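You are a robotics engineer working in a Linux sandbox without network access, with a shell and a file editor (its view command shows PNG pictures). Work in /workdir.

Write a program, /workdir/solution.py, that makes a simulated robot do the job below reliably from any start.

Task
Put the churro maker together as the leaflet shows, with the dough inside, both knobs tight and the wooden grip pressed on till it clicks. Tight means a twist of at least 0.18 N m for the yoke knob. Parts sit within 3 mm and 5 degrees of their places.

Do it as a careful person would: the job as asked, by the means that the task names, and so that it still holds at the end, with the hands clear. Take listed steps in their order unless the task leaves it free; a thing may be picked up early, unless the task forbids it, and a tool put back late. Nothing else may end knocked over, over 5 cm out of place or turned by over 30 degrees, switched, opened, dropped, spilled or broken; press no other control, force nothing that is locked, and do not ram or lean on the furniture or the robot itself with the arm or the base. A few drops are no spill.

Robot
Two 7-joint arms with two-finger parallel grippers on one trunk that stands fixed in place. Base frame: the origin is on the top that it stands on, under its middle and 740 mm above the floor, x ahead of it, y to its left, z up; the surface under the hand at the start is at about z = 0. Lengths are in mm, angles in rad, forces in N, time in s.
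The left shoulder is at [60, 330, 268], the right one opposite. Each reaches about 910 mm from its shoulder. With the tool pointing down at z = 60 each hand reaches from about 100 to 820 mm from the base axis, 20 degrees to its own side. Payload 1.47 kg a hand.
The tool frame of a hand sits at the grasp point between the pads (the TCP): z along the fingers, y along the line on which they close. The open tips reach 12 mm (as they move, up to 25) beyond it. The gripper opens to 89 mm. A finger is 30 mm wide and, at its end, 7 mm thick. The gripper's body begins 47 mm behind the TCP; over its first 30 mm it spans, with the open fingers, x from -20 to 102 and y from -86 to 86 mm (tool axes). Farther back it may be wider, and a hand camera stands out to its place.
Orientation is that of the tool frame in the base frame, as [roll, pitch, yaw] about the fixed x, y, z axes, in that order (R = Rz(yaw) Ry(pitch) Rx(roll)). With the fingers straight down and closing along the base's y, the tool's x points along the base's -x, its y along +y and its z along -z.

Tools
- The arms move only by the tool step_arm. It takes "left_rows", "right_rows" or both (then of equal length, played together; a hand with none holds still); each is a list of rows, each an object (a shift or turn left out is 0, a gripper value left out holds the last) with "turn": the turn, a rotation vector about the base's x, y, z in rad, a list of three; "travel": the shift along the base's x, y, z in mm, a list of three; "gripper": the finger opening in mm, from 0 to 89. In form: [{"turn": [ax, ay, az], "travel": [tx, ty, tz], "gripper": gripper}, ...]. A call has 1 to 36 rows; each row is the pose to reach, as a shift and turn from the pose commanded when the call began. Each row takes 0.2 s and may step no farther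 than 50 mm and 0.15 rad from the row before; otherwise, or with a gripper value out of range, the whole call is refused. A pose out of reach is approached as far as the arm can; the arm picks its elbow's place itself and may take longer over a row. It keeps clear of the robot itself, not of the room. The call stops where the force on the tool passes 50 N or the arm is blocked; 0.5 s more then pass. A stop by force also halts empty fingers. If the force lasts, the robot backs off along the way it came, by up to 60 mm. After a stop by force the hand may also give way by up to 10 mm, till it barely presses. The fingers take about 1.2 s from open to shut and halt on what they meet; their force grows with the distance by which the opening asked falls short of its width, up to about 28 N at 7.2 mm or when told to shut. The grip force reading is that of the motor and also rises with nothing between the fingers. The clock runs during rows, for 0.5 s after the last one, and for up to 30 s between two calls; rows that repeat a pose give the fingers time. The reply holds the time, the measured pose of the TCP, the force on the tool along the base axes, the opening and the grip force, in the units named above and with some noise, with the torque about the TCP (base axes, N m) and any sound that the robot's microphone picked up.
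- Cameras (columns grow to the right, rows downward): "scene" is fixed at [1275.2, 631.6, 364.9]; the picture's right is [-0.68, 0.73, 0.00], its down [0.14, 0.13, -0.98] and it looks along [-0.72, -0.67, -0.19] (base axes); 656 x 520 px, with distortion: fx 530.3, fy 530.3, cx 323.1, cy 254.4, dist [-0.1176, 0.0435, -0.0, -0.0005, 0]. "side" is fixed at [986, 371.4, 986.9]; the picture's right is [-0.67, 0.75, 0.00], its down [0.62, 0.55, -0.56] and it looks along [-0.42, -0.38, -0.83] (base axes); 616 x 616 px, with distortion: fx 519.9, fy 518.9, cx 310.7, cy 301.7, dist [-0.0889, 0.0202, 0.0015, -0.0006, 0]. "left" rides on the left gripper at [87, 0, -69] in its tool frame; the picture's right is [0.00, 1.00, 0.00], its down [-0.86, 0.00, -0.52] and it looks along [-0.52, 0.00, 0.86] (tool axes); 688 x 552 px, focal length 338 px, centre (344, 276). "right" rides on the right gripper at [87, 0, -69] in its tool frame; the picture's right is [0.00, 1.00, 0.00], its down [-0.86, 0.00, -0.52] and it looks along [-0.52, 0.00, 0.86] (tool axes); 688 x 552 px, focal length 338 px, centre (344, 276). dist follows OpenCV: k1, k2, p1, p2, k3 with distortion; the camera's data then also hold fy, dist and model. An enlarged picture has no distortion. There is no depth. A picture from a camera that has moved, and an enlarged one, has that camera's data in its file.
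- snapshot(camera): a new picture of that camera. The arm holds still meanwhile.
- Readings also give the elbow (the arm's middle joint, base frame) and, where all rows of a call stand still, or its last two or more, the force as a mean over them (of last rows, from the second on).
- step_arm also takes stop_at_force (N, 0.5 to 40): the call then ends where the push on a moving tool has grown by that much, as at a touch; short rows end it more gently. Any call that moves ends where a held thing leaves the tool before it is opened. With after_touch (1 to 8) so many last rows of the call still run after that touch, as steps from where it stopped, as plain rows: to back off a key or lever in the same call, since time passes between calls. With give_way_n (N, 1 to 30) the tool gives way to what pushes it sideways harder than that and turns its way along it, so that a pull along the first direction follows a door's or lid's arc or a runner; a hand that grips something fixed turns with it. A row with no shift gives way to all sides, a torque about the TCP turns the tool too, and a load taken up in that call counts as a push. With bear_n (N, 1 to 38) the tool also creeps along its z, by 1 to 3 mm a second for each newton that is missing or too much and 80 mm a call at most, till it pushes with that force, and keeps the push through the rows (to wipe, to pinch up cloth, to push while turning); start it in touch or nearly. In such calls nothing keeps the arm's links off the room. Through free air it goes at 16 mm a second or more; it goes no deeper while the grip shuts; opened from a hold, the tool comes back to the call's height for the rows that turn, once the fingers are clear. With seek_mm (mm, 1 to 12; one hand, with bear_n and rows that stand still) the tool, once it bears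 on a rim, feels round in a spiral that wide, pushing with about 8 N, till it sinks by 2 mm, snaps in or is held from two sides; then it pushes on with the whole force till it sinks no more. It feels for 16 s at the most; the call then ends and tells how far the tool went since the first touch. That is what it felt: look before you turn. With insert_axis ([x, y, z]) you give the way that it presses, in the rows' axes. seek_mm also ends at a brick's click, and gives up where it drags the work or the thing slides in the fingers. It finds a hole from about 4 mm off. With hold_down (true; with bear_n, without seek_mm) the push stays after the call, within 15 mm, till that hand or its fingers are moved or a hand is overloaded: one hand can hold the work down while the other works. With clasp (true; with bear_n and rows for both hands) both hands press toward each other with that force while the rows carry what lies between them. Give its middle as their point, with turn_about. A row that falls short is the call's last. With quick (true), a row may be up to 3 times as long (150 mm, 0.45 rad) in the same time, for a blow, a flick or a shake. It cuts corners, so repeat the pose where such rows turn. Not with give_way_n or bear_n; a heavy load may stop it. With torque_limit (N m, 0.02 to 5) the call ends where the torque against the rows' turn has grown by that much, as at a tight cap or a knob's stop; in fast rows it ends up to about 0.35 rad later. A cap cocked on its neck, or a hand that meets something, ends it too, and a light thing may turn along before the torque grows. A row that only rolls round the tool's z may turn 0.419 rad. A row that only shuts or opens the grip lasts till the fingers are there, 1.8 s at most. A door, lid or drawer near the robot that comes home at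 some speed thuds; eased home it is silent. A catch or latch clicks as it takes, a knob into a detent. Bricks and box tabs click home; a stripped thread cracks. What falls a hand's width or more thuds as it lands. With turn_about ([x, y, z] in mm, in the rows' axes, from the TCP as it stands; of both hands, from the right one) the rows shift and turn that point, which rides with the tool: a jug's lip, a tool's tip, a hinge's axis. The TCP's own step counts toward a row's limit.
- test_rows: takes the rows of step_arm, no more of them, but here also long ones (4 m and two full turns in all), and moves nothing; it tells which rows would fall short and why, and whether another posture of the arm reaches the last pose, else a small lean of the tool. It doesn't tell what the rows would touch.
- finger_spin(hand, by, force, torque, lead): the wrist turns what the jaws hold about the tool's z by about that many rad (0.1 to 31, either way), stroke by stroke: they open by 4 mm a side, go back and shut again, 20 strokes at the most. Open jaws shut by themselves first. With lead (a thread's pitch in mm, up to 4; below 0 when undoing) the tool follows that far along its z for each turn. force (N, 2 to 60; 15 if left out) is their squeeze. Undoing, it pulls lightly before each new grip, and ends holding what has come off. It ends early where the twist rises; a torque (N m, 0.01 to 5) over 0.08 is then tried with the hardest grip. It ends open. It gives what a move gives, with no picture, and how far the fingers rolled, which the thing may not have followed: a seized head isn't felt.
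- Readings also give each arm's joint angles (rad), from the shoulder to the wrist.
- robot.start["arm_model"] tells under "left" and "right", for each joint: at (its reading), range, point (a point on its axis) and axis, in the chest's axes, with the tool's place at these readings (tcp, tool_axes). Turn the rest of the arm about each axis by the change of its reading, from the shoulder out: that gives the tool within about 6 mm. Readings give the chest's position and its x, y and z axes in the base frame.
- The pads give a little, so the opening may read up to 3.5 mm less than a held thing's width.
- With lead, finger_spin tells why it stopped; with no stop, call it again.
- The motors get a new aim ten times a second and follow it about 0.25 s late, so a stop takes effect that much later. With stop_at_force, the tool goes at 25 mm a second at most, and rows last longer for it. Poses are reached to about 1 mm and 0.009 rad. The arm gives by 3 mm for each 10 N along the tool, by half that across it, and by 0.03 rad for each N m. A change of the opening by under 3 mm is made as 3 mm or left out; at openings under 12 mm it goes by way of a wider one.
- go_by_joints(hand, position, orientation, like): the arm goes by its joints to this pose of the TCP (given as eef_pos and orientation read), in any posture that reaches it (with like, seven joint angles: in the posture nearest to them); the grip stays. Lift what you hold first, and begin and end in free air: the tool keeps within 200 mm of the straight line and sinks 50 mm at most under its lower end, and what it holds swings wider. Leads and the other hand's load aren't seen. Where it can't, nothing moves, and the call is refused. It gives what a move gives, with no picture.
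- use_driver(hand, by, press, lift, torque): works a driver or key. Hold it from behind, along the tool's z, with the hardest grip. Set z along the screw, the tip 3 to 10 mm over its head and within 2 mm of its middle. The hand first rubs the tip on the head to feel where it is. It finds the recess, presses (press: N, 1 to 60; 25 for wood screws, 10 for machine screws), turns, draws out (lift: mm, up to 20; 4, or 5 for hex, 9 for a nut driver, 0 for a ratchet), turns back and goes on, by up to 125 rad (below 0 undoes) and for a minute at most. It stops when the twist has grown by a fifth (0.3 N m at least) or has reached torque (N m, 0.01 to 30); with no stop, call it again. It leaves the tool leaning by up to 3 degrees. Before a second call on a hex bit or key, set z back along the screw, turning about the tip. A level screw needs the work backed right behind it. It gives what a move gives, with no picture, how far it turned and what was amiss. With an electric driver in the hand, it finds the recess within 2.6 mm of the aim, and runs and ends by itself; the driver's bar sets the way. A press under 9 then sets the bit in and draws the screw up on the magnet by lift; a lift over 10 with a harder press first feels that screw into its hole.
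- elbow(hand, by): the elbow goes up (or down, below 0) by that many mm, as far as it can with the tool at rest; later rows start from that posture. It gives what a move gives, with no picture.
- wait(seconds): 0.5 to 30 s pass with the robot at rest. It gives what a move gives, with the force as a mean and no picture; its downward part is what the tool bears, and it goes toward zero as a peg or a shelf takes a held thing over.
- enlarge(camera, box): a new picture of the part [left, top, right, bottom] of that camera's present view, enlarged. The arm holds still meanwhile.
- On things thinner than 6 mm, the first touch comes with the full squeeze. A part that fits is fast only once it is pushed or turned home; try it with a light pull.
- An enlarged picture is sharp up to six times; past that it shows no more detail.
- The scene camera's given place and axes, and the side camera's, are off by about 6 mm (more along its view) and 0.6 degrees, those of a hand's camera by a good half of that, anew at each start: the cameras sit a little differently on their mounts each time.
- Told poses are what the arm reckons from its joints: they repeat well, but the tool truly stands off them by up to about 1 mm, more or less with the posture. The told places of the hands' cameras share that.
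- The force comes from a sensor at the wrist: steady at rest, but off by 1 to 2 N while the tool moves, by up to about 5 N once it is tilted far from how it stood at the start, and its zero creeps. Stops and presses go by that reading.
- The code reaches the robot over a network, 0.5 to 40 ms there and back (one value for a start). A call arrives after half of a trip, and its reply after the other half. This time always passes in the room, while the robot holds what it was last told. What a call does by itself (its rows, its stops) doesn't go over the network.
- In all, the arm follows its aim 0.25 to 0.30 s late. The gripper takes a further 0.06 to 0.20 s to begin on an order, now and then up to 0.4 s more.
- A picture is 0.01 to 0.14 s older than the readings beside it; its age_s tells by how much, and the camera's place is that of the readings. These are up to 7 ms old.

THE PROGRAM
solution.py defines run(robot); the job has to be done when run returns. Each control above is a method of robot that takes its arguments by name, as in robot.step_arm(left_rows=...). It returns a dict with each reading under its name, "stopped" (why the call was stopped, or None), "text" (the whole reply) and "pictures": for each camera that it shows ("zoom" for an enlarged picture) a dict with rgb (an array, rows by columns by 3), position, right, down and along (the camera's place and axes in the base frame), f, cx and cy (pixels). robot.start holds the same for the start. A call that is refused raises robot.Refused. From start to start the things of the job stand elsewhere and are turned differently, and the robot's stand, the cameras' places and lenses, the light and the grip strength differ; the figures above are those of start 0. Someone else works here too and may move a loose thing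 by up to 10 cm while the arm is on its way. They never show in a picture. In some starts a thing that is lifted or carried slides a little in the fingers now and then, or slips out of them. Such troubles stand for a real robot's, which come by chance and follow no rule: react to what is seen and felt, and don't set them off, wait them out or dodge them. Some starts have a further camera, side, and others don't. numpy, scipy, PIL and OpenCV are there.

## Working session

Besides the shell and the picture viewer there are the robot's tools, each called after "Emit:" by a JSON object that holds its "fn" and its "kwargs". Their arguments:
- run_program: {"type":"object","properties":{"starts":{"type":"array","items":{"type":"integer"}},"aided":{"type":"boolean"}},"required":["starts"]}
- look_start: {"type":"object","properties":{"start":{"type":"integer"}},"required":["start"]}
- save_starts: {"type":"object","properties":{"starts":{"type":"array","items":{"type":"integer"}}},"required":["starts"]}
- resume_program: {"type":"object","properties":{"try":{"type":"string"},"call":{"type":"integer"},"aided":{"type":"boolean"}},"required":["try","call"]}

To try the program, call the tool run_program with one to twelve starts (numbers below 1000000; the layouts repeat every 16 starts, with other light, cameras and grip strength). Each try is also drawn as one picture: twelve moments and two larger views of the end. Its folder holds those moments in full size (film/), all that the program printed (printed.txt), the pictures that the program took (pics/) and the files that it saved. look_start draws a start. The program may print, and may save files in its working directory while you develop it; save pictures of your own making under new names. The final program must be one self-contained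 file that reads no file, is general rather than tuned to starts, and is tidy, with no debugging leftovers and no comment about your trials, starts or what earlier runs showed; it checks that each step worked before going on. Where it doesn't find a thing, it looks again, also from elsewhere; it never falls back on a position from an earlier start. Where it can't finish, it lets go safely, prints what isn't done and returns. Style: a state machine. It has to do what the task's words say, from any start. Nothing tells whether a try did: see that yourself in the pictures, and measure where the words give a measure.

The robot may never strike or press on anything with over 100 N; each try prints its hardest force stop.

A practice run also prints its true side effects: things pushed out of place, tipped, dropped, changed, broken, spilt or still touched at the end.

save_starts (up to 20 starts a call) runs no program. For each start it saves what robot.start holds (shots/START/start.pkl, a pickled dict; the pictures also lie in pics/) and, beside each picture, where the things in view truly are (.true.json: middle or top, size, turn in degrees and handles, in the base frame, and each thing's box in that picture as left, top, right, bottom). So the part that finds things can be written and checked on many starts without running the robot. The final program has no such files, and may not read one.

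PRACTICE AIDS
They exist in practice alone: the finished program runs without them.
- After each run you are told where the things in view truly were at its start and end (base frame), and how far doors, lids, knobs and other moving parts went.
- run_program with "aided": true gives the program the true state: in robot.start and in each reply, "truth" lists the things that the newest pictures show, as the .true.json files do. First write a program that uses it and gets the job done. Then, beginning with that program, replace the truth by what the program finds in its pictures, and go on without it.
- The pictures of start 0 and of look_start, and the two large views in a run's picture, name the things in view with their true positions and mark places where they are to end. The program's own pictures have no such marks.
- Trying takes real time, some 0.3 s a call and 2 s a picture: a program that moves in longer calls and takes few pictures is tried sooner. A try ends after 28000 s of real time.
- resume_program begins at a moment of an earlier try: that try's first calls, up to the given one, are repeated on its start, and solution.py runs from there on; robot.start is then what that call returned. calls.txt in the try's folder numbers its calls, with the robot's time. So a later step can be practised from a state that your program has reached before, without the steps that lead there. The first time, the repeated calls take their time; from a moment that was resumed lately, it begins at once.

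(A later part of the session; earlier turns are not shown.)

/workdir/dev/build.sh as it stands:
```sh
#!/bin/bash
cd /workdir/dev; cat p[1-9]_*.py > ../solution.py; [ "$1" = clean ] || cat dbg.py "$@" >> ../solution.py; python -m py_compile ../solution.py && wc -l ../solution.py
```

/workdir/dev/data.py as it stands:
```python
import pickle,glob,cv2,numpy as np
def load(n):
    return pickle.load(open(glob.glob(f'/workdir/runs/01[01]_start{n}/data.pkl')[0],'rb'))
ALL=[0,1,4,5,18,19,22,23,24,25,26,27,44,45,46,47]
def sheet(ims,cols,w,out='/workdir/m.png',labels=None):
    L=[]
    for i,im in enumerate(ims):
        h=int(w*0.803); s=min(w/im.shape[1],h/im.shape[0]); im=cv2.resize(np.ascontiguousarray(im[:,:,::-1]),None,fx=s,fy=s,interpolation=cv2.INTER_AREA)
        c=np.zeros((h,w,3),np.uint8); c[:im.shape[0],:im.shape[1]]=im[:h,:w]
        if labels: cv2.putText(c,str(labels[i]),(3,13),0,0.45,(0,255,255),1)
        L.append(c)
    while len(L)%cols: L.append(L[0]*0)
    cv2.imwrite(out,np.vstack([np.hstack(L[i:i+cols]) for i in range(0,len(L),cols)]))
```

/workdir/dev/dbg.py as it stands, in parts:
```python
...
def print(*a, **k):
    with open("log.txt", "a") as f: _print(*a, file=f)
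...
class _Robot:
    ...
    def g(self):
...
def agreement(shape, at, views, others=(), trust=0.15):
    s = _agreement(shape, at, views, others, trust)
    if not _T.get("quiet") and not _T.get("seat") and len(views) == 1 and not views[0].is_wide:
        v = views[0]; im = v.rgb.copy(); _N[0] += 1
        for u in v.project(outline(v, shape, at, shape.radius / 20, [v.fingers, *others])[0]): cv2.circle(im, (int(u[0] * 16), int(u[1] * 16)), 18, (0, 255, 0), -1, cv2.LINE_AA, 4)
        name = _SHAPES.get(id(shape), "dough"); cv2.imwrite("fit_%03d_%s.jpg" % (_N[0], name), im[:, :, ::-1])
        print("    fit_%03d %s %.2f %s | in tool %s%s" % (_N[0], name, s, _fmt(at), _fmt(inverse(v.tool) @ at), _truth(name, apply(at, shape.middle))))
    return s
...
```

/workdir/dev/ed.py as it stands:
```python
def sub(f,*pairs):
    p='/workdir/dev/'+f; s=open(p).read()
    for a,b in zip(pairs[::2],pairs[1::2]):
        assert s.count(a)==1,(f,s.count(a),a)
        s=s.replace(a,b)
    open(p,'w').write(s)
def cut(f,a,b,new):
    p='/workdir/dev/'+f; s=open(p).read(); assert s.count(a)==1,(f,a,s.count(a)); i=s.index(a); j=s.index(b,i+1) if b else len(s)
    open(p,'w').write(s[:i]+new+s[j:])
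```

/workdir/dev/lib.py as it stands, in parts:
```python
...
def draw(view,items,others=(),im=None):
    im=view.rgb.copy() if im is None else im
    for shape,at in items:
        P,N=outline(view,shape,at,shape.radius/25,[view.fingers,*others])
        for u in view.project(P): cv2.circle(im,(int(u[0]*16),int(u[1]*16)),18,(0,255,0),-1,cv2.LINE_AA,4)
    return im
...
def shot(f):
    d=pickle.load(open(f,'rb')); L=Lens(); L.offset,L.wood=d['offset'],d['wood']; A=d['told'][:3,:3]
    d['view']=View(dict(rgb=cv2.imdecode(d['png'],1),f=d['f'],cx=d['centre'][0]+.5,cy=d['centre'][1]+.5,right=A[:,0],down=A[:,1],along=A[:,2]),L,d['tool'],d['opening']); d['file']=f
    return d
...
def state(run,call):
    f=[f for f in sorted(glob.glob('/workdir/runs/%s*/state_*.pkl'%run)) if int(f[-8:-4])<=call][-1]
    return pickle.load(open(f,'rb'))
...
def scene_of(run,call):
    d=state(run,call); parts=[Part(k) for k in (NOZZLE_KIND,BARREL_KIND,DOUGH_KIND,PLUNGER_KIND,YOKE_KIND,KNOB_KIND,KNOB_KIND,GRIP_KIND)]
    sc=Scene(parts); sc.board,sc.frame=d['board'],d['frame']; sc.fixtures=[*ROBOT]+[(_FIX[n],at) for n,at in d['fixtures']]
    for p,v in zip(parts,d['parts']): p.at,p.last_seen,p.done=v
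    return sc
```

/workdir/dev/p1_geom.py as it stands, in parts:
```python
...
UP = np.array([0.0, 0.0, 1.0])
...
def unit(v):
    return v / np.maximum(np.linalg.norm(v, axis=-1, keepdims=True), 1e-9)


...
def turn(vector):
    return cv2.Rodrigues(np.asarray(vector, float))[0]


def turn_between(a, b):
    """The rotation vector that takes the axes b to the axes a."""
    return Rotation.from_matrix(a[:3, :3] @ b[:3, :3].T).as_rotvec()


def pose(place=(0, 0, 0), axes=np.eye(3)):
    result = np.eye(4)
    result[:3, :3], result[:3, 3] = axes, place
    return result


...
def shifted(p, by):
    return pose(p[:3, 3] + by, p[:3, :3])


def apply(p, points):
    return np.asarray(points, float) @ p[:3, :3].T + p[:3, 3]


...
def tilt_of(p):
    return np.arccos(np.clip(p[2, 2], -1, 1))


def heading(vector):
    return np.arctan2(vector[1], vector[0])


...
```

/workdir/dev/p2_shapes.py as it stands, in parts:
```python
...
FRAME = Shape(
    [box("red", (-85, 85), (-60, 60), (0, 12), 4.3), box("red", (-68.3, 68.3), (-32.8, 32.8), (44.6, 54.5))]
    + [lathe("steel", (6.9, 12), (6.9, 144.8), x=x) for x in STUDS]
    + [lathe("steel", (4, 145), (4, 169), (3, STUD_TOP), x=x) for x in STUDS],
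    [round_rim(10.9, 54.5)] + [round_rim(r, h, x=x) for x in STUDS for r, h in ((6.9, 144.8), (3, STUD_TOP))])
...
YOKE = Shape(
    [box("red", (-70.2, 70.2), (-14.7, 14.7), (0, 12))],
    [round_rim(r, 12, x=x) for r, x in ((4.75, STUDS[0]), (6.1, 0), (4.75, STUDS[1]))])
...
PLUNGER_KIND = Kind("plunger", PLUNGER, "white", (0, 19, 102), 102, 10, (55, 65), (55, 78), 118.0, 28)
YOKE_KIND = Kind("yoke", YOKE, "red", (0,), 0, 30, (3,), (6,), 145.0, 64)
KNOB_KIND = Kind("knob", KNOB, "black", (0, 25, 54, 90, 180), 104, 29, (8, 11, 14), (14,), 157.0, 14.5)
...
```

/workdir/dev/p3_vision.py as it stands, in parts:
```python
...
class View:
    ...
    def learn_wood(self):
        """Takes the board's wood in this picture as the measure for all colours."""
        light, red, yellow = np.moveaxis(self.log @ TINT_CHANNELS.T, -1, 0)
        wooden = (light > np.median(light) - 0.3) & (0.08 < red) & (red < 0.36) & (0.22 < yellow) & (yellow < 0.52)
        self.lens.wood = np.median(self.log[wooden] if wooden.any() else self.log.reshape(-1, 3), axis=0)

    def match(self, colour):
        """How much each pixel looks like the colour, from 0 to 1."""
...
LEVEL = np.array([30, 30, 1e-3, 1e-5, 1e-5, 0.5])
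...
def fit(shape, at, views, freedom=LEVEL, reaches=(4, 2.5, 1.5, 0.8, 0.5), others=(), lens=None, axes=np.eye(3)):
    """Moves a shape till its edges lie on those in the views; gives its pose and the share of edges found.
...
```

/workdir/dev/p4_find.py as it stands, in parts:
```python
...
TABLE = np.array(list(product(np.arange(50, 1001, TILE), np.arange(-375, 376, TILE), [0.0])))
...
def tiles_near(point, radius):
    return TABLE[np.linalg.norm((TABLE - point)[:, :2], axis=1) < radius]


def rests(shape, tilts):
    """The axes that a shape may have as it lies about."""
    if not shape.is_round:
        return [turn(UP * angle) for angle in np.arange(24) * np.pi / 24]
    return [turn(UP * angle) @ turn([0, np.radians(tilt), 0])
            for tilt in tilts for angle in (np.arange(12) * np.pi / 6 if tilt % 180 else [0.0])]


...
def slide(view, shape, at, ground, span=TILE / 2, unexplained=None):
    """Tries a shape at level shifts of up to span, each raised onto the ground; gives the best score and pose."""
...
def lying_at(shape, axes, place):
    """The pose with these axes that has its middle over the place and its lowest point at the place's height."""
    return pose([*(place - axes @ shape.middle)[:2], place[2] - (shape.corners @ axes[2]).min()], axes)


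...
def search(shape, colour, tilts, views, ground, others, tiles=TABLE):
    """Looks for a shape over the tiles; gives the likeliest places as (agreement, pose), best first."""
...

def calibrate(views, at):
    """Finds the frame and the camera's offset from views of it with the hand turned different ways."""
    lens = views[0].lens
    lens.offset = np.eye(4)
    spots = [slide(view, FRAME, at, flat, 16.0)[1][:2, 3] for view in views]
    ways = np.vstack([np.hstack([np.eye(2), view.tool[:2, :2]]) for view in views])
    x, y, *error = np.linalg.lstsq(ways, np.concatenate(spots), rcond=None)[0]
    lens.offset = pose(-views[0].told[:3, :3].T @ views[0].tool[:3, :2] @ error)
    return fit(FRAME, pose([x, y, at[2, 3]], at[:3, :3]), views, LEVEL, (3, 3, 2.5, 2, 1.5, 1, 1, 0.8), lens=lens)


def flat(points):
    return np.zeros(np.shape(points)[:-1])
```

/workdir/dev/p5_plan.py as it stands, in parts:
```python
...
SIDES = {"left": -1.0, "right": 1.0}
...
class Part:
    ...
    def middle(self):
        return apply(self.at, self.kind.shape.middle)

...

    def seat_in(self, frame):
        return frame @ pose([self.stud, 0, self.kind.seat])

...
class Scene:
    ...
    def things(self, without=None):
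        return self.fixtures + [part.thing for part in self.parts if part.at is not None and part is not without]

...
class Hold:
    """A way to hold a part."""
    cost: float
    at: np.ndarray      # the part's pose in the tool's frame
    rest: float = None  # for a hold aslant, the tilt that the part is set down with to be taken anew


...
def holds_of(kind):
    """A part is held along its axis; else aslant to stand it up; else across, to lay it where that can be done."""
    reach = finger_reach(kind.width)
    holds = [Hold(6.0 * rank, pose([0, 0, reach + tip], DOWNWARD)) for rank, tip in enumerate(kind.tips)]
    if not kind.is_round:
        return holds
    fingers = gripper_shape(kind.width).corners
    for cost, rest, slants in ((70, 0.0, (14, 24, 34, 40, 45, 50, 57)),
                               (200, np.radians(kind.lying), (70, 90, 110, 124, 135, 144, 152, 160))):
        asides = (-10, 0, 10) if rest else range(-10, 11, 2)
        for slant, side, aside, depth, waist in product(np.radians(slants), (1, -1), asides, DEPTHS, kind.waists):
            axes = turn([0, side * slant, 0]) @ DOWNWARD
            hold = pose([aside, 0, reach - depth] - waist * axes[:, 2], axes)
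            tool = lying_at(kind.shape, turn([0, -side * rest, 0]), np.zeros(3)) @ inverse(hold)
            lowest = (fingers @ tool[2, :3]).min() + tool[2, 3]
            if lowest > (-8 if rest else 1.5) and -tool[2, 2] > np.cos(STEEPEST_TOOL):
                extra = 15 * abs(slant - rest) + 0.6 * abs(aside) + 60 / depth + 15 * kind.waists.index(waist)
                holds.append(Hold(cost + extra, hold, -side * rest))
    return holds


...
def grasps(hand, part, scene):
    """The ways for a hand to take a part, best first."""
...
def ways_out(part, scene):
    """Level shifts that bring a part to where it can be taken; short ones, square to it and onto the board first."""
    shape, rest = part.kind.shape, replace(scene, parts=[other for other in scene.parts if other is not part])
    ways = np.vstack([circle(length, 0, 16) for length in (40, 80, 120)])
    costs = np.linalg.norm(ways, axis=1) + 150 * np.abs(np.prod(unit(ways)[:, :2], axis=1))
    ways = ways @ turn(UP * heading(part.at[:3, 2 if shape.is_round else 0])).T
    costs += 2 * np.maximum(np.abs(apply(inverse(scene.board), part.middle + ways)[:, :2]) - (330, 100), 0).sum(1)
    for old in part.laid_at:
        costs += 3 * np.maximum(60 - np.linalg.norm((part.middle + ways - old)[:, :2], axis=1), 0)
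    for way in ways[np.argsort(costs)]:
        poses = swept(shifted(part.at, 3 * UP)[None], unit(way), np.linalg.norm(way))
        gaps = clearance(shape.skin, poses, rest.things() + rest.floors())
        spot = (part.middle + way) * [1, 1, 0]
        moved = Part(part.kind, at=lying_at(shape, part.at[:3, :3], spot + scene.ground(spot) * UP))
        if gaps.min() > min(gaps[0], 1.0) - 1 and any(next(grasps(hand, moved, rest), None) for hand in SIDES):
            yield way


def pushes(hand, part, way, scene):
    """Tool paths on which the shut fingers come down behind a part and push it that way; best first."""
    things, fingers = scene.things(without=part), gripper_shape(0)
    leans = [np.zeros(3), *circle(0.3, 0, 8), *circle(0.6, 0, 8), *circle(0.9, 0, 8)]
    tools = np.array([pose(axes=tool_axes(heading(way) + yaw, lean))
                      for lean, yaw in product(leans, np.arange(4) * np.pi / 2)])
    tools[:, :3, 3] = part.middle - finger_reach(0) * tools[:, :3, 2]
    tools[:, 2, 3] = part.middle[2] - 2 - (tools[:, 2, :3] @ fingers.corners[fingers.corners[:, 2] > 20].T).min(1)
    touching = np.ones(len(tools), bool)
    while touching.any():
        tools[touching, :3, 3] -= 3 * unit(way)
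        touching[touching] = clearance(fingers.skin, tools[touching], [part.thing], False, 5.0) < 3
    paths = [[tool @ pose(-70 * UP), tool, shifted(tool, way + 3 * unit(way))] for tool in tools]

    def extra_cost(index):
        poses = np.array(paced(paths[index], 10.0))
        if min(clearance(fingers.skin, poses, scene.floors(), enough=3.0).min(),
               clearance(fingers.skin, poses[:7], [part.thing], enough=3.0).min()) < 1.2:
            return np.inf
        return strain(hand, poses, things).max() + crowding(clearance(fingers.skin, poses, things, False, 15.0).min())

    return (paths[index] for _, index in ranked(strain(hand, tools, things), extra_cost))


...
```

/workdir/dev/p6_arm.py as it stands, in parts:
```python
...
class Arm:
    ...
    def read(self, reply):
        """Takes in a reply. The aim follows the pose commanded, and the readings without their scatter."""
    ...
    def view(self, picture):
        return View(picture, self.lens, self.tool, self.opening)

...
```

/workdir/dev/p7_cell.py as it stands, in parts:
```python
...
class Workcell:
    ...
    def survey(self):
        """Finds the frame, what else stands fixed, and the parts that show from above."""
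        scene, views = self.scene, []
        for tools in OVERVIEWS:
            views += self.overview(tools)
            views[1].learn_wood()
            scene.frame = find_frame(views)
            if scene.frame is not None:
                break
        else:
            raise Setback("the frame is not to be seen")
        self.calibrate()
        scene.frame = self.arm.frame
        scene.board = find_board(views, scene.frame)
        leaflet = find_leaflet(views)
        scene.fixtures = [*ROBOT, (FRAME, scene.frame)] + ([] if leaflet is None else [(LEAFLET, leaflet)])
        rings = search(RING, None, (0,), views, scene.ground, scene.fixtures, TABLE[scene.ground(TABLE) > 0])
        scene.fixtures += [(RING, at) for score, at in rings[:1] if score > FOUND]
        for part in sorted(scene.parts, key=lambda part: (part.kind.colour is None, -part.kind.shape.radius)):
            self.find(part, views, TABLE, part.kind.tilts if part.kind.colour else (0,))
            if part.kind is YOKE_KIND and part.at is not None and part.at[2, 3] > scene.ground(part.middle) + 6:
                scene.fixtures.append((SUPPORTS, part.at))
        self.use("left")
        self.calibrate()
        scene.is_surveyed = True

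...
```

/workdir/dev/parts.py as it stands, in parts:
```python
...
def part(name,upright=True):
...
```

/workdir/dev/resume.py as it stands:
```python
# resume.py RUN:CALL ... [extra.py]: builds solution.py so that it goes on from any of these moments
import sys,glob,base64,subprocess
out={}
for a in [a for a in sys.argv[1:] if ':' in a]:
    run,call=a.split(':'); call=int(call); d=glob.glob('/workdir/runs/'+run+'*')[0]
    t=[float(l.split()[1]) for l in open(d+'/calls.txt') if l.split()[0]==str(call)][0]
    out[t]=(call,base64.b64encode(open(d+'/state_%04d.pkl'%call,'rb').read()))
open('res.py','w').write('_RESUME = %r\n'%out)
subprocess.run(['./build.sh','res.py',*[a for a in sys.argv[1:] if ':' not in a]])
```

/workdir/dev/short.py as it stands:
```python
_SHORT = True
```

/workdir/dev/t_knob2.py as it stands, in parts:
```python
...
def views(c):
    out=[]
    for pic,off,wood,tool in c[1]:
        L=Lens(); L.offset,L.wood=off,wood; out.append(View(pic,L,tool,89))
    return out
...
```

```bash
cd /workdir/dev; sed -n '/#125 cpu.*LOCATE/,/#159 /p' ../runs/044_start137/log.txt | cut -c1-175 | grep -v "search\|test:"; echo ...; sed -n '/#415 cpu.*LOCATE/,/#449 /p' ../runs/044_start137/log.txt | cut -c1-175 | grep -v "search\|test:"
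```

```text
[ 322.6 #125 cpu 158] LOCATE nozzle left [-0.8  0.9  1.1  2.1 -2.8  0.4  2. ]
    at [683.8  88.1  15.4] tilt 0.5 yaw 27  | true err [0.7 0.9 3.2] tilt 0
[ 331.2 #133 cpu 166] GRASP nozzle left 
    fit_013 nozzle 0.78 [682.6  88.5  15.4] tilt 0.5 yaw 26 | in tool [-1.4  0.3 80.3] tilt 0.1 yaw -56 | true err [-0.5  1.3  3.2] tilt 0
    #138 step_arm p [682.5, 88.1, 63.2] F [-0.1, -0.3, 0.0] T [0.05, -0.01, -0.01] w 73.5 sq 0.0 []
    cost 3 hold [-0.3  0.  48. ] tilt 0.0 yaw 0 w 56.4 sq 27.4 F [-0.2 -0.2  0.2]
[ 347.1 #139 cpu 167] LIFT nozzle left 
[ 348.5 #140 cpu 167] CARRY nozzle left 
[ 353.2 #142 cpu 167] INSERT nozzle left 
    fit_014 nozzle 0.82 [510.8 -54.3  86.4] tilt 0.2 yaw -29 | in tool [-0.3  0.1 46.2] tilt 0.0 yaw -0 | true err [-0.2  0.6  5.2] tilt 0
    fit_015 nozzle 0.86 [511.4 -54.6  86.8] tilt 0.4 yaw -29 | in tool [ 0.4  0.1 45.8] tilt 0.3 yaw -0 | true err [0.3 0.4 5.6] tilt 0
    fit_016 frame 0.41 [511.3 -54.7  12. ] tilt 0.0 yaw -179 | in tool [  0.4   0.5 120.6] tilt 0.2 yaw 150
    #146 step_arm p [510.7, -54.5, 97.4] F [0.0, -0.4, -0.1] T [0.03, 0.02, -0.01] w 56.4 sq 27.5 ['stopped in row 13 (left hand): the force on the tool changed by as much as 
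    fit_017 nozzle 0.87 [511.9 -55.4  84.8] tilt 0.1 yaw -29 | in tool [ 0.4  0.1 45.8] tilt 0.3 yaw -0 | true err [-0.1  0.6  5.7] tilt 1
    fit_018 nozzle 0.87 [512.  -55.5  84.9] tilt 0.0 yaw -29 | in tool [ 0.6  0.2 45.7] tilt 0.4 yaw -0 | true err [-0.   0.5  5.7] tilt 1
    fit_019 frame 0.38 [510.9 -54.9  12. ] tilt 0.0 yaw -179 | in tool [ -0.1   0.3 118.6] tilt 0.4 yaw 150
    #151 step_arm p [510.7, -55.6, 97.1] F [-0.2, -0.5, -0.3] T [0.05, -0.02, -0.01] w 56.4 sq 27.7 ['stopped in row 13 (left hand): the force on the tool changed by as much a
    fit_020 nozzle 0.85 [510.9 -54.7  84.4] tilt 0.3 yaw -29 | in tool [ 0.4  0.1 45.8] tilt 0.3 yaw -0 | true err [-0.   0.3  5.3] tilt 0
    fit_021 nozzle 0.86 [511.3 -54.9  84.6] tilt 0.3 yaw -29 | in tool [ 0.9  0.2 45.5] tilt 0.9 yaw -0 | true err [0.2 0.2 5.5] tilt 0
    fit_022 frame 0.45 [510.9 -54.   12. ] tilt 0.0 yaw -180 | in tool [  0.8  -0.6 118.2] tilt 0.6 yaw 150
    #156 step_arm p [510.6, -53.7, 97.3] F [-0.1, -0.3, -0.1] T [0.08, 0.0, 0.0] w 56.4 sq 26.0 ['stopped in row 13 (left hand): the force on the tool changed by as much as wa
INSERT: the nozzle does not go in
[ 375.3 #157 cpu 168] RECOVER nozzle left [-0.1  0.8  1.   1.6 -0.7  1.2  0.6]
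    #159 step_arm p [510.6, -53.1, 160.7] F [-0.1, -0.3, -1.7] T [0.05, 0.0, -0.02] w 56.4 sq 27.2 []
...
[1052.9 #415 cpu 552] LOCATE barrel left [-0.1  1.   0.2  1.1  0.8  1.5  1. ]
    at [640.7  86.9  16. ] tilt 1.1 yaw 2  | true err [0.9 0.1 3.2] tilt 0
[1062.4 #423 cpu 565] GRASP barrel left 
    fit_088 barrel 0.76 [639.9  87.   16. ] tilt 1.1 yaw 2 | in tool [ -0.1   0.4 121.7] tilt 0.0 yaw -36 | true err [0.1 0.2 3.2] tilt 0
    #428 step_arm p [638.5, 87.5, 88.7] F [0.1, -0.1, 0.0] T [0.03, 0.03, -0.02] w 65.9 sq 0.1 []
    cost 1 hold [-0.  0. 73.] tilt 0.0 yaw 0 w 50.0 sq 27.4 F [0.  0.1 0.2]
[1084.0 #429 cpu 566] LIFT barrel left 
[1085.3 #430 cpu 566] CARRY barrel left 
[1089.6 #432 cpu 566] INSERT barrel left 
    fit_089 barrel 0.76 [510.8 -54.8 109.9] tilt 0.2 yaw -40 | in tool [-0.   0.4 71.7] tilt 0.0 yaw -0 | true err [-0.3 -0.7  5.1] tilt 1
    fit_090 barrel 0.66 [510.5 -54.6 107.9] tilt 1.0 yaw -40 | in tool [-0.4  0.4 73.7] tilt 0.9 yaw 0 | true err [-1.1 -0.1  3. ] tilt 1
    fit_091 nozzle 0.75 [509.6 -54.7  45.5] tilt 0.0 yaw -179 | in tool [ -1.2   1.1 136.1] tilt 0.2 yaw 140 | true err [-0.4  0.3 -0.6] tilt 0
    #436 step_arm p [510.6, -54.5, 149.5] F [0.1, 0.3, -1.7] T [-0.05, 0.0, -0.01] w 50.0 sq 27.2 ['stopped in row 13 (left hand): the force on the tool changed by as much as 
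    fit_092 barrel 0.77 [509.7 -53.9 108.3] tilt 0.2 yaw -39 | in tool [-0.   0.2 71.5] tilt 0.0 yaw -0 | true err [-0.4 -0.8  5.4] tilt 1
    fit_093 barrel 0.77 [509.9 -54.2 108.3] tilt 0.4 yaw -39 | in tool [ 0.3  0.2 71.5] tilt 0.3 yaw -0 | true err [-0.3 -0.9  5.5] tilt 1
    fit_094 nozzle 0.74 [509.  -53.9  45.5] tilt 0.0 yaw -179 | in tool [ -0.7   0.5 134.3] tilt 0.1 yaw 140 | true err [-1.   0.1 -0.6] tilt 0
    #441 step_arm p [510.1, -54.3, 149.4] F [0.4, -0.2, -1.2] T [0.06, 0.01, -0.01] w 50.0 sq 27.8 ['stopped in row 13 (left hand): the force on the tool changed by as much as
    fit_095 barrel 0.75 [509.3 -53.8 108.8] tilt 0.1 yaw -39 | in tool [-0.   0.2 71. ] tilt 0.0 yaw -0 | true err [0.3 0.3 5.9] tilt 1
    fit_096 barrel 0.77 [509.8 -54.2 108.3] tilt 0.5 yaw -39 | in tool [ 0.6  0.2 71.5] tilt 0.5 yaw 0 | true err [0.5 0.1 5.4] tilt 1
    fit_097 nozzle 0.72 [509.4 -53.6  45.5] tilt 0.0 yaw -179 | in tool [ -0.1  -0.2 134.3] tilt 0.1 yaw 140 | true err [-0.6  0.4 -0.6] tilt 0
    #446 step_arm p [510.3, -54.3, 148.9] F [0.2, 0.1, -2.2] T [-0.01, 0.02, -0.02] w 50.0 sq 27.8 ['stopped in row 12 (left hand): the force on the tool changed by as much as
INSERT: the barrel does not go in
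[1111.1 #447 cpu 566] RECOVER barrel left [ 0.5  0.5  0.3  1.6 -0.1  1.1  0.1]
    #449 step_arm p [509.8, -52.9, 209.3] F [-0.1, 0.1, -2.9] T [0.01, 0.01, -0.01] w 50.0 sq 27.8 []
```

```bash
cd /workdir/dev; sed -n '/^class Lens/,/^def outline/p' p3_vision.py | head -120; sed -n '/^def nudged/,$p' p3_vision.py
```

```text
class Lens:
    """What has been learnt of a hand's camera: how it sits off its told place, and its colour cast."""

    def __init__(self):
        self.offset = np.eye(4)
        self.wood = None


class View:
    """A hand camera's picture, with the place of the camera and of the fingers in it."""

    def __init__(self, picture, lens, tool, opening):
        self.rgb, self.lens, self.tool, self.opening = picture["rgb"], lens, tool, opening
        self.focal, self.centre = picture["f"], np.array([picture["cx"], picture["cy"]]) - 0.5
        axes = np.column_stack([picture["right"], picture["down"], picture["along"]])
        self.told = pose(apply(tool, CAMERA_PLACE), Rotation.from_matrix(axes).as_matrix())
        self.size = np.array(self.rgb.shape[1::-1])
        self.last_row = int(min(self.size[1], self.centre[1] + 0.73 * self.focal))  # the gripper's body is below it
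        self.fingers = Shape(gripper_shape(round(opening)).blocks[:12]), tool
        self.is_wide = self.focal < 1.15 * WIDE_FOCAL
        smooth = cv2.GaussianBlur(self.rgb.astype(np.float32), (0, 0), 0.8 if self.focal < 700 else 1.3)
        self.log = np.log(smooth + 12)
        self.shade = self.log @ EDGE_CHANNELS.T
        self.matches = {}

    @property
    def camera(self):
        return self.told @ self.lens.offset

    def project(self, points, camera=None):
        camera = self.camera if camera is None else camera
        local = (points - camera[:3, 3]) @ camera[:3, :3]
        return self.centre + self.focal * local[..., :2] / np.maximum(local[..., 2:], 5.0)

    def scale(self, points):
        """Pixels per mm at these points."""
        return self.focal / np.maximum((points - self.told[:3, 3]) @ self.told[:3, 2], 5.0)

    def on_level(self, pixels, height):
        """Where the sight lines through the pixels meet a level plane."""
        flat = (np.asarray(pixels, float) - self.centre) / self.focal
        rays = np.concatenate([flat, np.ones_like(flat[..., :1])], -1) @ self.camera[:3, :3].T
        eye = self.camera[:3, 3]
        return eye + rays * (height - eye[2]) / np.minimum(rays[..., 2:], -0.05)

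    def shows(self, pixels, margin=3):
        return np.all((pixels >= margin) & (pixels <= [self.size[0] - margin, self.last_row - margin]), axis=-1)

    def learn_wood(self):
        """Takes the board's wood in this picture as the measure for all colours."""
        light, red, yellow = np.moveaxis(self.log @ TINT_CHANNELS.T, -1, 0)
        wooden = (light > np.median(light) - 0.3) & (0.08 < red) & (red < 0.36) & (0.22 < yellow) & (yellow < 0.52)
        self.lens.wood = np.median(self.log[wooden] if wooden.any() else self.log.reshape(-1, 3), axis=0)

    def match(self, colour):
        """How much each pixel looks like the colour, from 0 to 1."""
        if colour not in COLOURS:
            return np.ones(self.rgb.shape[:2], np.float32)
        if colour not in self.matches:
            low, high = np.array(COLOURS[colour], np.float32).T
            tint = (self.log - self.lens.wood) @ TINT_CHANNELS.T
            off = (tint - np.clip(tint, low, high)) / TINT_SPREAD
            self.matches[colour] = 1 / (1 + np.einsum("ijk,ijk->ij", off, off) ** 2)
        return self.matches[colour]

    @cached_property
    def edge_maps(self):
        """For each of eight directions of the normal, how clear an edge runs through or beside each pixel."""
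        dx, dy = (cv2.Sobel(self.shade, cv2.CV_32F, *order, scale=0.25) for order in ((1, 0), (0, 1)))
        xx, xy, yy = (np.einsum("ijk,ijk->ij", a, b) for a, b in ((dx, dx), (dx, dy), (dy, dy)))
        maps = []
        for angle in np.arange(8) * np.pi / 4:
            power = np.maximum(float(np.cos(angle)) * (xx - yy) + float(2 * np.sin(angle)) * xy - 0.6 * (xx + yy), 0)
            maps.append(cv2.GaussianBlur(cv2.dilate(power / (power + 0.4 * CLEAR_EDGE ** 2), None), (3, 3), 0))
        return np.array(maps)


# A colour is a range of brightness, of red over green and of green over blue, as logarithms against the wood.
TINT_CHANNELS = np.array([[1 / 3, 1 / 3, 1 / 3], [1, -1, 0], [0, 1, -1]], np.float32)
TINT_SPREAD = np.array([0.12, 0.04, 0.05], np.float32)
COLOURS = {
    "wood": ((-0.7, 0.3), (-0.05, 0.06), (-0.06, 0.1)),
    "red": ((-1.5, 0.2), (0.24, 1.0), (-0.35, 0.06)),
    "brown": ((-1.5, -0.15), (0.15, 0.42), (-0.19, 0.13)),
    "brass": ((-1.7, 0.4), (-0.03, 0.42), (0.28, 1.2)),
    "white": ((-0.2, 0.8), (-0.19, -0.11), (-0.33, -0.23)),
    "cream": ((-1.5, 0.7), (-0.15, 0.05), (-0.16, 0.12)),
    "black": ((-2.5, -0.3), (-0.19, 0.02), (-0.35, -0.1)),
}
# Brightness counts less than hue, since shadows have edges too.
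EDGE_CHANNELS = np.array([[1 / 3, 1 / 3, 1 / 3], [2.5, -2.5, 0], [1.0, 1.0, -2.0]], np.float32)
CLEAR_EDGE = 0.09


def sample(image, pixels):
    grid = pixels.reshape(len(pixels), -1, 2).astype(np.float32)
    values = cv2.remap(image, grid[..., 0], grid[..., 1], cv2.INTER_LINEAR, borderMode=cv2.BORDER_REPLICATE)
    return values.reshape(pixels.shape[:-1] + image.shape[2:])


def hull_of(pixels):
    return cv2.convexHull(pixels.astype(np.float32), returnPoints=False)[:, 0]


def silhouette(view, block, at):
    """The polygon that a block takes up in a view; None if it lies behind the camera."""
    points, lens_from_base = apply(at, block.corners), inverse(view.camera)
    if apply(lens_from_base, points)[:, 2].min() < 15:
        points = apply(at, block.skin)
        points = points[apply(lens_from_base, points)[:, 2] > 15]
    pixels = view.project(points)
    return pixels[hull_of(pixels)] if len(pixels) > 2 else None


def inside(polygon, pixels, margin=0.0):
    """Which pixels lie within a convex polygon, by at least the margin."""
    sides = np.roll(polygon, -1, 0) - polygon
    normals = unit(sides[:, ::-1] * [1, -1])
    normals *= np.sign(np.sum(normals * (polygon - polygon.mean(0))))
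    return (pixels @ normals.T - np.sum(normals * polygon, 1)).max(1) < -margin
def nudged(at, change, about):
    """The pose shifted by change[:3] and turned by change[3:] about a point."""
    axes = turn(change[3:])
    return pose(about + change[:3] + axes @ (at[:3, 3] - about), axes @ at[:3, :3])


# How far a pose may be off in each shift and turn.
ASKEW = np.array([30, 30, 4, 0.15, 0.15, 0.5])
LEVEL = np.array([30, 30, 1e-3, 1e-5, 1e-5, 0.5])
SEATED = np.array([5, 5, 1e-3, 1e-5, 1e-5, 0.01])
CAUGHT = np.array([5, 5, 4, 0.05, 0.05, 0.01])


def fit(shape, at, views, freedom=LEVEL, reaches=(4, 2.5, 1.5, 0.8, 0.5), others=(), lens=None, axes=np.eye(3)):
    """Moves a shape till its edges lie on those in the views; gives its pose and the share of edges found.

    The freedom holds along the given axes. Given the views' lens, it finds the camera's offset too.
    """
    freedom = np.concatenate([freedom, [4, 4, 5, 0.008, 0.008, 0.005] if lens else []])
    basis = np.eye(len(freedom))
    basis[:6, :6] = np.kron(np.eye(2), axes)
    stiffness = basis @ np.diag(freedom ** -2.0) @ basis.T
    spacing = shape.radius / 16
    moved, share = np.zeros(len(freedom)), 0.0
    for reach in reaches:
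        about = apply(at, shape.middle)
        slopes, misses, clears, sharps, widths = [], [], [], [], []
        for view in views:
            points, normals = outline(view, shape, at, spacing, [view.fingers, *others])
            if len(points) < 8:
                continue
            scale = view.scale(points)
            window = max(reach * np.median(scale), 1.6)
            offsets, clear = find_edges(view, view.project(points), normals, window)
            local = apply(inverse(view.camera), points)
            push = np.column_stack([normals, -np.sum(normals * local[:, :2], 1) / local[:, 2]])
            way = push @ view.camera[:3, :3].T
            slope = [way, np.cross(points - about, way)] + ([-push, -np.cross(local, push)] if lens else [])
            slopes.append(np.hstack(slope))
            misses.append(offsets / scale)
            clears.append(clear)
            sharps.append(np.minimum(scale / 3, 1))
            widths.append(window / scale)
        if not slopes:
            return at, 0.0
        slope, miss, clear, sharp, width = map(np.concatenate, (slopes, misses, clears, sharps, widths))
        change = np.zeros(len(freedom))
        for _ in range(5):
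            trust = clear * sharp / (1 + ((miss - slope @ change) / (0.3 * width)) ** 2) ** 2 / (0.6 * width) ** 2
            change = np.linalg.solve(slope.T @ (trust[:, None] * slope) + stiffness,
                                     slope.T @ (trust * miss) - stiffness @ moved)
        moved += change
        at = nudged(at, change[:6], about)
        if lens:
            lens.offset = lens.offset @ pose(change[6:9], turn(change[9:]))
        share = np.average(clear * (np.abs(miss - slope @ change) < 0.6 * width), weights=sharp)
    return at, share
```

```bash
cd /workdir/dev; cat > x2.py <<'E'
from lib import *
np.set_printoptions(precision=2,suppress=True,linewidth=200)
import re
for d in sorted(glob.glob('/workdir/runs/044_*')+glob.glob('/workdir/runs/039_*')):
    s=state(os.path.basename(d),30); out=''
    log=open(d+'/log.txt').read().split('\n'); hand=None; E={'left':[],'right':[]}; st=None
    for l in log:
        m=re.match(r'\[.*\] (\w+) \w+ (\w+)',l)
        if m: st,hand=m.groups()
        m=re.match(r'    fit_\d+ (\w+) ([\d.]+).*true err \[(.*?)\]',l)
        if m and st=='INSERT' and float(m.group(2))>0.7 and m.group(1) in('nozzle','barrel','knob','yoke','grip','plunger'): E[hand].append([float(x) for x in m.group(3).split()])
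    for h in SIDES:
        o=s['arms'][h][0]; out+=' | %s %s %s err %s'%(h[0],o[:3,3],np.degrees(turn_between(o,np.eye(4))),np.median(E[h],0) if E[h] else '')
    print(os.path.basename(d)[4:],out)
E
python x2.py
```

```text
start112  | l [ 1.   -2.55 -7.31] [-0.08  0.23  0.08] err  | r [-2.37  0.09  1.68] [-0.19  0.01 -0.01] err 
start113  | l [ 0.76  0.92 -4.79] [0.31 0.03 0.02] err [ 0.3 -0.5  0. ] | r [-1.71 -3.27 -5.95] [ 0.   -0.05 -0.02] err [0.  0.6 0.6]
start114  | l [3.27 2.65 2.67] [-0.44  0.28  0.07] err [-0.5   0.45 -0.55] | r [-3.53  0.45  2.92] [-0.02 -0.19 -0.05] err [ 0.1 -0.3  0. ]
start117  | l [ 1.27 -2.25 -7.41] [-0.25 -0.05 -0.03] err [1.1 0.  0.4] | r [-1.82  0.76 -7.07] [ 0.05 -0.04 -0.02] err [0.  0.1 0.2]
start119  | l [ 1.42  1.59 -9.24] [0.05 0.13 0.02] err [0.5  0.   0.65] | r [-0.84 -1.43 -1.17] [-0.07 -0.34 -0.1 ] err [-0.3  0.2 -1. ]
start120  | l [0.66 0.6  6.7 ] [ 0.17 -0.05 -0.01] err [-0.65  0.   -0.3 ] | r [-2.23 -0.66  2.77] [-0.04  0.25  0.06] err [ 0.6 -0.3  0. ]
start122  | l [-1.99  0.84  2.97] [-0.6  -0.13 -0.03] err  | r [ 0.64  0.76 -4.93] [-0.39 -0.27 -0.09] err 
start124  | l [-2.38 -4.4  -5.56] [-0.34  0.21  0.04] err [ 0.3 -0.3 -0.3] | r [-2.84  0.33  0.71] [-0.25  0.1   0.02] err [0.2 0.3 0.4]
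start128  | l [-0.69  1.2  -0.53] [-0.32  0.12  0.05] err [ 0.4 -0.7 -0.1] | r [-3.7   3.2   1.53] [-0.36  0.05  0.02] err [ 0.2  0.  -0.3]
start129  | l [ 4.52 -2.83 -1.04] [-0.18 -0.16 -0.04] err [-0.05 -0.5   0.  ] | r [2.29 0.69 2.1 ] [-0.06 -0.06 -0.02] err [ 0.35  0.05 -0.1 ]
start131  | l [-0.69 -3.51 -3.82] [-0.22  0.47  0.14] err [1.1 0.3 0.5] | r [ 2.62 -1.89 -0.4 ] [-0.12  0.1   0.03] err [ 0.4 -1.2  0. ]
start132  | l [-1.51  3.11 -1.06] [-0.49 -0.01 -0.  ] err [ 0.4  -0.5   0.15] | r [-3.1  -4.33 -2.54] [-0.52 -0.46 -0.13] err [ 0.15  0.05 -0.05]
start133  | l [-1.69  0.11 -3.76] [-0.19 -0.1  -0.03] err [ 0.05 -0.1  -0.55] | r [ 0.55  4.18 -6.04] [ 0.04 -0.03  0.  ] err [ 0.3 -0.1  0.3]
start134  | l [ 0.03 -2.32  1.02] [-0.07 -0.25 -0.06] err [-0.35 -0.3   0.45] | r [1.31 0.99 0.15] [ 0.38 -0.07 -0.03] err [0.4  0.55 0.1 ]
start135  | l [ 0.57  0.3  -7.16] [-0.03 -0.14 -0.06] err  | r [0.14 1.86 2.23] [-0.03 -0.17 -0.07] err 
start137  | l [-2.22  3.22  7.04] [ 0.63 -0.07 -0.01] err [-0.2  0.1  5.2] | r [-2.11  3.07 -4.34] [-0.29  0.07  0.02] err [-0.3  0.9  0.4]
start139  | l [-1.73 -2.25 -0.94] [-0.11 -0.21 -0.06] err [ 0.05 -1.25  0.45] | r [-1.16 -1.37 -1.92] [0.12 0.38 0.12] err [-0.55  0.45 -0.15]
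start141  | l [-2.99  0.23 -6.5 ] [0.02 0.16 0.06] err [-0.2 -0.2  0. ] | r [-1.84 -3.81 -4.68] [-0.52  0.23  0.04] err [ 0.   0.7 -0.1]
```

```bash
cd /workdir/dev; cat > x2.py <<'E'
from lib import *
import sys,time
np.set_printoptions(precision=2,suppress=True,linewidth=200)
def cal_views(run,hand):
    S=[shot(f) for f in sorted(glob.glob('/workdir/runs/%s/shot_*.pkl'%run)) if int(f[-8:-4])<=26]
    S=[d for d in S if d['state']=='survey' and d['hand']==hand and not d['view'].is_wide]
    V=[d['view'] for d in S]; L=V[0].lens; L.wood=S[-1]['wood']
    for v in V: v.lens=L
    if L.wood is None: V[1].learn_wood()
    return V,L
def cal(views,at,depth):
    lens = views[0].lens
    lens.offset = pose([0,0,depth])
    spots = [slide(view, FRAME, at, flat, 16.0)[1][:2, 3] for view in views]
    ways = np.vstack([np.hstack([np.eye(2), view.tool[:2, :2]]) for view in views])
    x, y, *error = np.linalg.lstsq(ways, np.concatenate(spots), rcond=None)[0]
    lens.offset = pose(-views[0].told[:3, :3].T @ views[0].tool[:3, :2] @ error+[0,0,depth])
    return fit(FRAME, pose([x, y, at[2, 3]], at[:3, :3]), views, LEVEL, (3, 3, 2.5, 2, 1.5, 1, 1, 0.8), lens=lens)
if __name__=='__main__':
  for run,hand in (('044_start137','left'),('044_start137','right'),('039_start119','left')):
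    V,L=cal_views(run,hand); F=state(run,30)['frame']
    for depth in (-12,-6,0,6,12,18):
        t=time.time(); at,sh=cal(V,F,depth); print(run,hand,depth,at[:3,3],L.offset[:3,3],np.degrees(turn_between(L.offset,np.eye(4))),round(sh,3),round(agreement(FRAME,at,V),3),round(time.time()-t,1))
E
python x2.py
```

```text
044_start137 left -12 [507.99 -56.11  12.  ] [-1.78  4.19 -5.26] [0.08 0.01 0.  ] 0.363 0.405 0.4
044_start137 left -6 [507.64 -55.54  12.  ] [-2.47  0.73 -1.47] [-0.07 -0.02 -0.01] 0.358 0.403 0.3
044_start137 left 0 [511.16 -54.25  12.  ] [-2.31  3.16  7.08] [ 0.63 -0.06 -0.01] 0.42 0.499 0.3
044_start137 left 6 [510.82 -54.62  12.  ] [-2.87 -0.98 10.93] [0.02 0.03 0.01] 0.647 0.694 0.3
044_start137 left 12 [510.82 -54.62  12.  ] [-2.86 -1.   10.94] [0.01 0.02 0.01] 0.657 0.696 0.3
044_start137 left 18 [510.82 -54.62  12.  ] [-2.87 -1.   10.95] [0.02 0.03 0.  ] 0.653 0.696 0.3
044_start137 right -12 [509.97 -54.27  12.  ] [-2.13  3.06 -4.39] [-0.3   0.07  0.03] 0.69 0.727 0.4
044_start137 right -6 [509.97 -54.28  12.  ] [-2.12  3.06 -4.37] [-0.3   0.07  0.03] 0.694 0.729 0.3
044_start137 right 0 [509.97 -54.28  12.  ] [-2.1   3.03 -4.34] [-0.3   0.07  0.03] 0.699 0.73 0.3
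044_start137 right 6 [509.98 -54.3   12.  ] [-2.02  3.02 -4.31] [-0.3   0.05  0.03] 0.707 0.733 0.3
044_start137 right 12 [508.79 -54.7   12.  ] [-2.83  0.82  7.81] [-0.16 -0.12 -0.03] 0.272 0.31 0.3
044_start137 right 18 [508.93 -53.84  12.  ] [-2.44  0.15 13.39] [ 0.38 -0.39 -0.1 ] 0.217 0.26 0.3
039_start119 left -12 [510.26 -54.82  12.  ] [ 1.44  1.59 -9.28] [0.05 0.12 0.03] 0.76 0.767 0.4
039_start119 left -6 [510.26 -54.82  12.  ] [ 1.43  1.58 -9.27] [0.05 0.13 0.03] 0.758 0.767 0.4
039_start119 left 0 [510.26 -54.82  12.  ] [ 1.45  1.56 -9.26] [0.05 0.12 0.02] 0.762 0.767 0.4
039_start119 left 6 [511.42 -54.36  12.  ] [ 0.38 -1.79 -1.4 ] [-0.15  0.06  0.01] 0.255 0.316 0.3
039_start119 left 12 [515.31 -57.41  12.  ] [ 3.47 -2.   11.19] [ 0.23 -0.04 -0.01] 0.221 0.255 0.4
039_start119 left 18 [510.93 -53.01  12.  ] [ 8.39 -5.56 16.25] [-0.25 -0.08 -0.02] 0.216 0.251 0.4
```

```bash
cd /workdir/dev; cat > x.py <<'E'
from ed import *
cut('p4_find.py','def calibrate(views, at):','def flat(','''def calibrate(views, at):
    """Finds the frame and the camera's offset from views of it with the hand turned different ways."""
    lens, found = views[0].lens, []
    ways = np.vstack([np.hstack([np.eye(2), view.tool[:2, :2]]) for view in views])
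    for depth in (-16, -8, 0, 8, 16):
        lens.offset = pose(depth * UP)
        spots = [slide(view, FRAME, at, flat, 16.0)[1][:2, 3] for view in views]
        x, y, *error = np.linalg.lstsq(ways, np.concatenate(spots), rcond=None)[0]
        lens.offset = shifted(lens.offset, -views[0].told[:3, :3].T @ views[0].tool[:3, :2] @ error)
        guess = pose([x, y, at[2, 3]], at[:3, :3])
        found.append((*fit(FRAME, guess, views, LEVEL, (3, 3, 2.5, 2, 1.5, 1, 1, 0.8), lens=lens), lens.offset))
    at, share, lens.offset = max(found, key=lambda item: item[1])
    return at, share


''')
E
python x.py; cat > t_cal2.py <<'E'
from x2 import *
R=[]
for d in sorted(glob.glob('/workdir/runs/044_*')+glob.glob('/workdir/runs/039_*')+glob.glob('/workdir/runs/032_*')+glob.glob('/workdir/runs/029_*')):
    run=os.path.basename(d); s=state(run,30)
    for h in SIDES:
        V,L=cal_views(run,h)
        if len(V)!=3: print(run,h,len(V)); continue
        at,sh=calibrate(V,s['frame']); ch=np.linalg.norm(L.offset[:3,3]-s['arms'][h][0][:3,3]); R.append((sh,L.offset[2,3]))
        if ch>0.4 or sh<0.6: print(run,h,round(sh,2),L.offset[:3,3],'changed by',round(ch,1))
R=np.array(R); print(len(R),np.percentile(R[:,0],[0,5,50,100]),R[:,1].std(),R[:,1].min(),R[:,1].max())
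E
cp x2.py t_cal_views.py; sed -i 's/from x2 /from t_cal_views /' t_cal2.py; python t_cal2.py
```

```text
044_start137 left 0.66 [-2.85 -1.02 10.95] changed by 5.8
72 [0.66 0.7  0.8  0.87] 4.152687517254228 -10.514568933294562 10.948423182494038
```

```bash
cd /workdir/dev; cat > x.py <<'E'
from ed import *
sub('p4_find.py','''        return [turn(UP * angle) for angle in np.arange(24) * np.pi / 24]
''','''        return [turn(UP * angle) @ turn([np.radians(tilt), 0, 0])
                for tilt in tilts if tilt in (0, 90) for angle in np.arange(24) * np.pi / 24]
''')
sub('p2_shapes.py','YOKE, "red", (0,), 0,','YOKE, "red", (0, 90), 0,')
sub('p7_cell.py','part.kind.tilts if part.kind.colour else (0,))','part.kind.tilts if part.kind.colour and part.kind.is_round else (0,))')
sub('p5_plan.py','''    if not kind.is_round:
        return holds
''','''    if not kind.is_round:
        return holds + [Hold(70 + abs(x) / 2, shifted(holds[0].at, [x, 0, 0]), 0.0) for x in (-54, -36, -18, 18, 36, 54)]
''','''    """A part is held along its axis; else aslant to stand it up; else across, to lay it where that can be done."""
''','''    """A part is held along its axis, else in a way that serves to set it down better.

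    That is off its middle for a bar; for a round part, aslant to stand it up, or across to lay it where that can be done.
    """
''','''    rest: float = None  # for a hold aslant, the tilt that the part is set down with to be taken anew''',
'''    rest: float = None  # for a makeshift hold, the tilt that the part is set down with to be taken anew''',
'''    def seat_in(self, frame):''','''    @property
    def is_on_edge(self):
        return not self.kind.is_round and tilt_of(self.at) > 1.0

    def seat_in(self, frame):''',
'''    ways = ways @ turn(UP * heading(part.at[:3, 2 if shape.is_round else 0])).T
''','''    costs += 200 * np.abs(unit(ways)[:, 0]) * part.is_on_edge
    along = turn(UP * heading(part.at[:3, 2 if shape.is_round else 0]))
    ways, axes = ways @ along.T, part.at[:3, :3] if shape.is_round else along
''','lying_at(shape, part.at[:3, :3], spot + scene','lying_at(shape, axes, spot + scene',
'''    tools[:, 2, 3] = part.middle[2] - 2 - (tools[:, 2, :3] @ fingers.corners[fingers.corners[:, 2] > 20].T).min(1)
''','''    height = part.middle[2] + (7 if part.is_on_edge else -2)    # a bar on its edge is to tip over
    tools[:, 2, 3] = height - (tools[:, 2, :3] @ fingers.corners[fingers.corners[:, 2] > 20].T).min(1)
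''')
E
python x.py; cat > x2.py <<'E'
from lib import *
import time
np.set_printoptions(precision=2,suppress=True,linewidth=200)
sc=scene_of('044_start128',214); p=sc.parts[4]
for h in SIDES: print(h,[round(g.cost) for g in islice(grasps(h,p,sc),5)])
sc=scene_of('044_start133',247); p=sc.parts[4]
S=[shot(f) for f in sorted(glob.glob('/workdir/runs/044_start133/shot_*.pkl')) if 247<int(f[-8:-4])<288]
V=[d['view'] for d in S[:2]]; t=time.time()
r=search(YOKE,'red',(0,90),V,sc.ground,sc.things(without=p),tiles_near(p.last_seen,250)); print(time.time()-t,[(round(s,2),apply(a,YOKE.middle),np.degrees(tilt_of(a))) for s,a in r[:3]])
V=[d['view'] for d in S[5:8]]; t=time.time()
r=search(YOKE,'red',(0,90),V,sc.ground,sc.things(without=p),TABLE); print(time.time()-t,[(round(s,2),apply(a,YOKE.middle),np.degrees(tilt_of(a))) for s,a in r[:3]])
p.at=r[0][1]
for way in islice(ways_out(p,sc),4): print(way,[next(pushes(h,p,way,sc),[0,np.zeros((4,4))])[1][:3,3] for h in SIDES])
sheet([draw(d['view'],[(YOKE,p.at)]) for d in (S[0],S[1],S[5],S[6])],4,400)
E
python x2.py
```

```text
left [89, 91, 92, 94, 97]
right [89, 92, 93, 95, 97]
3.750408411026001 [(np.float64(0.72), array([350.6 ,  96.23,  26.7 ]), np.float64(90.00000001840624)), (np.float64(0.72), array([350.59,  96.24,  26.7 ]), np.float64(90.0000000114651)), (np.float64(0.72), array([350.62,  96.21,  26.7 ]), np.float64(90.000000012892))]
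5.315084457397461 [(np.float64(0.73), array([350.9 ,  95.27,  26.7 ]), np.float64(89.99999990866411)), (np.float64(0.73), array([350.86,  95.3 ,  26.7 ]), np.float64(89.9999999113835)), (np.float64(0.73), array([349.85,  96.61,  26.7 ]), np.float64(89.99999989642453))]
[30.61 25.74  0.  ] [array([337.12,  83.68,  58.7 ]), array([332.53,  72.43,  62.02])]
[61.23 51.49  0.  ] [array([337.12,  83.68,  58.7 ]), array([332.53,  72.43,  62.02])]
[38.14 12.07  0.  ] [array([328.02,  88.03,  58.7 ]), array([322.29,  78.83,  60.89])]
[ 25.74 -30.61   0.  ] [array([298.2 , 158.93,  62.18]), array([296.83, 152.17,  62.02])]
```

View /workdir/m.png

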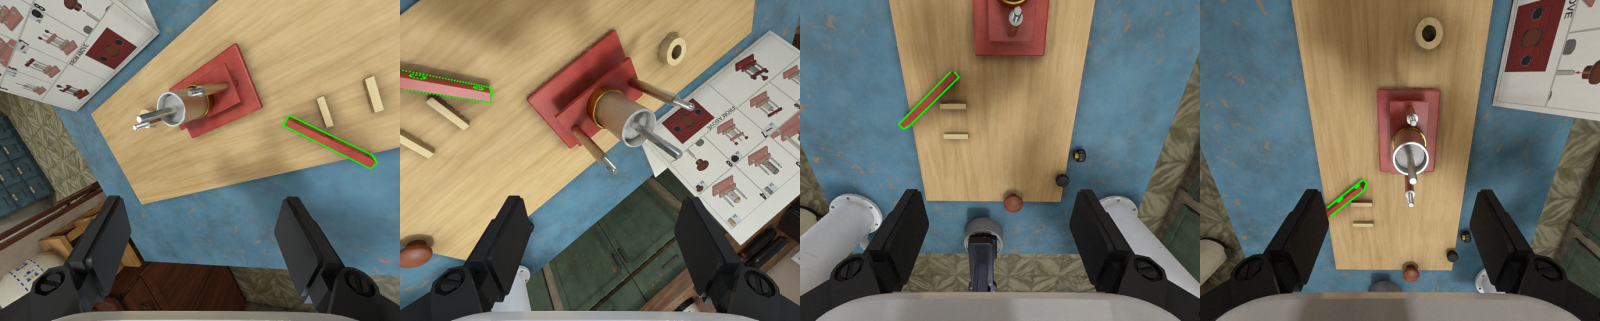

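```bash
cd /workdir/dev; python resume.py 044_start133:247 044_start128:200 short.py
```

```text
2178 ../solution.py
```

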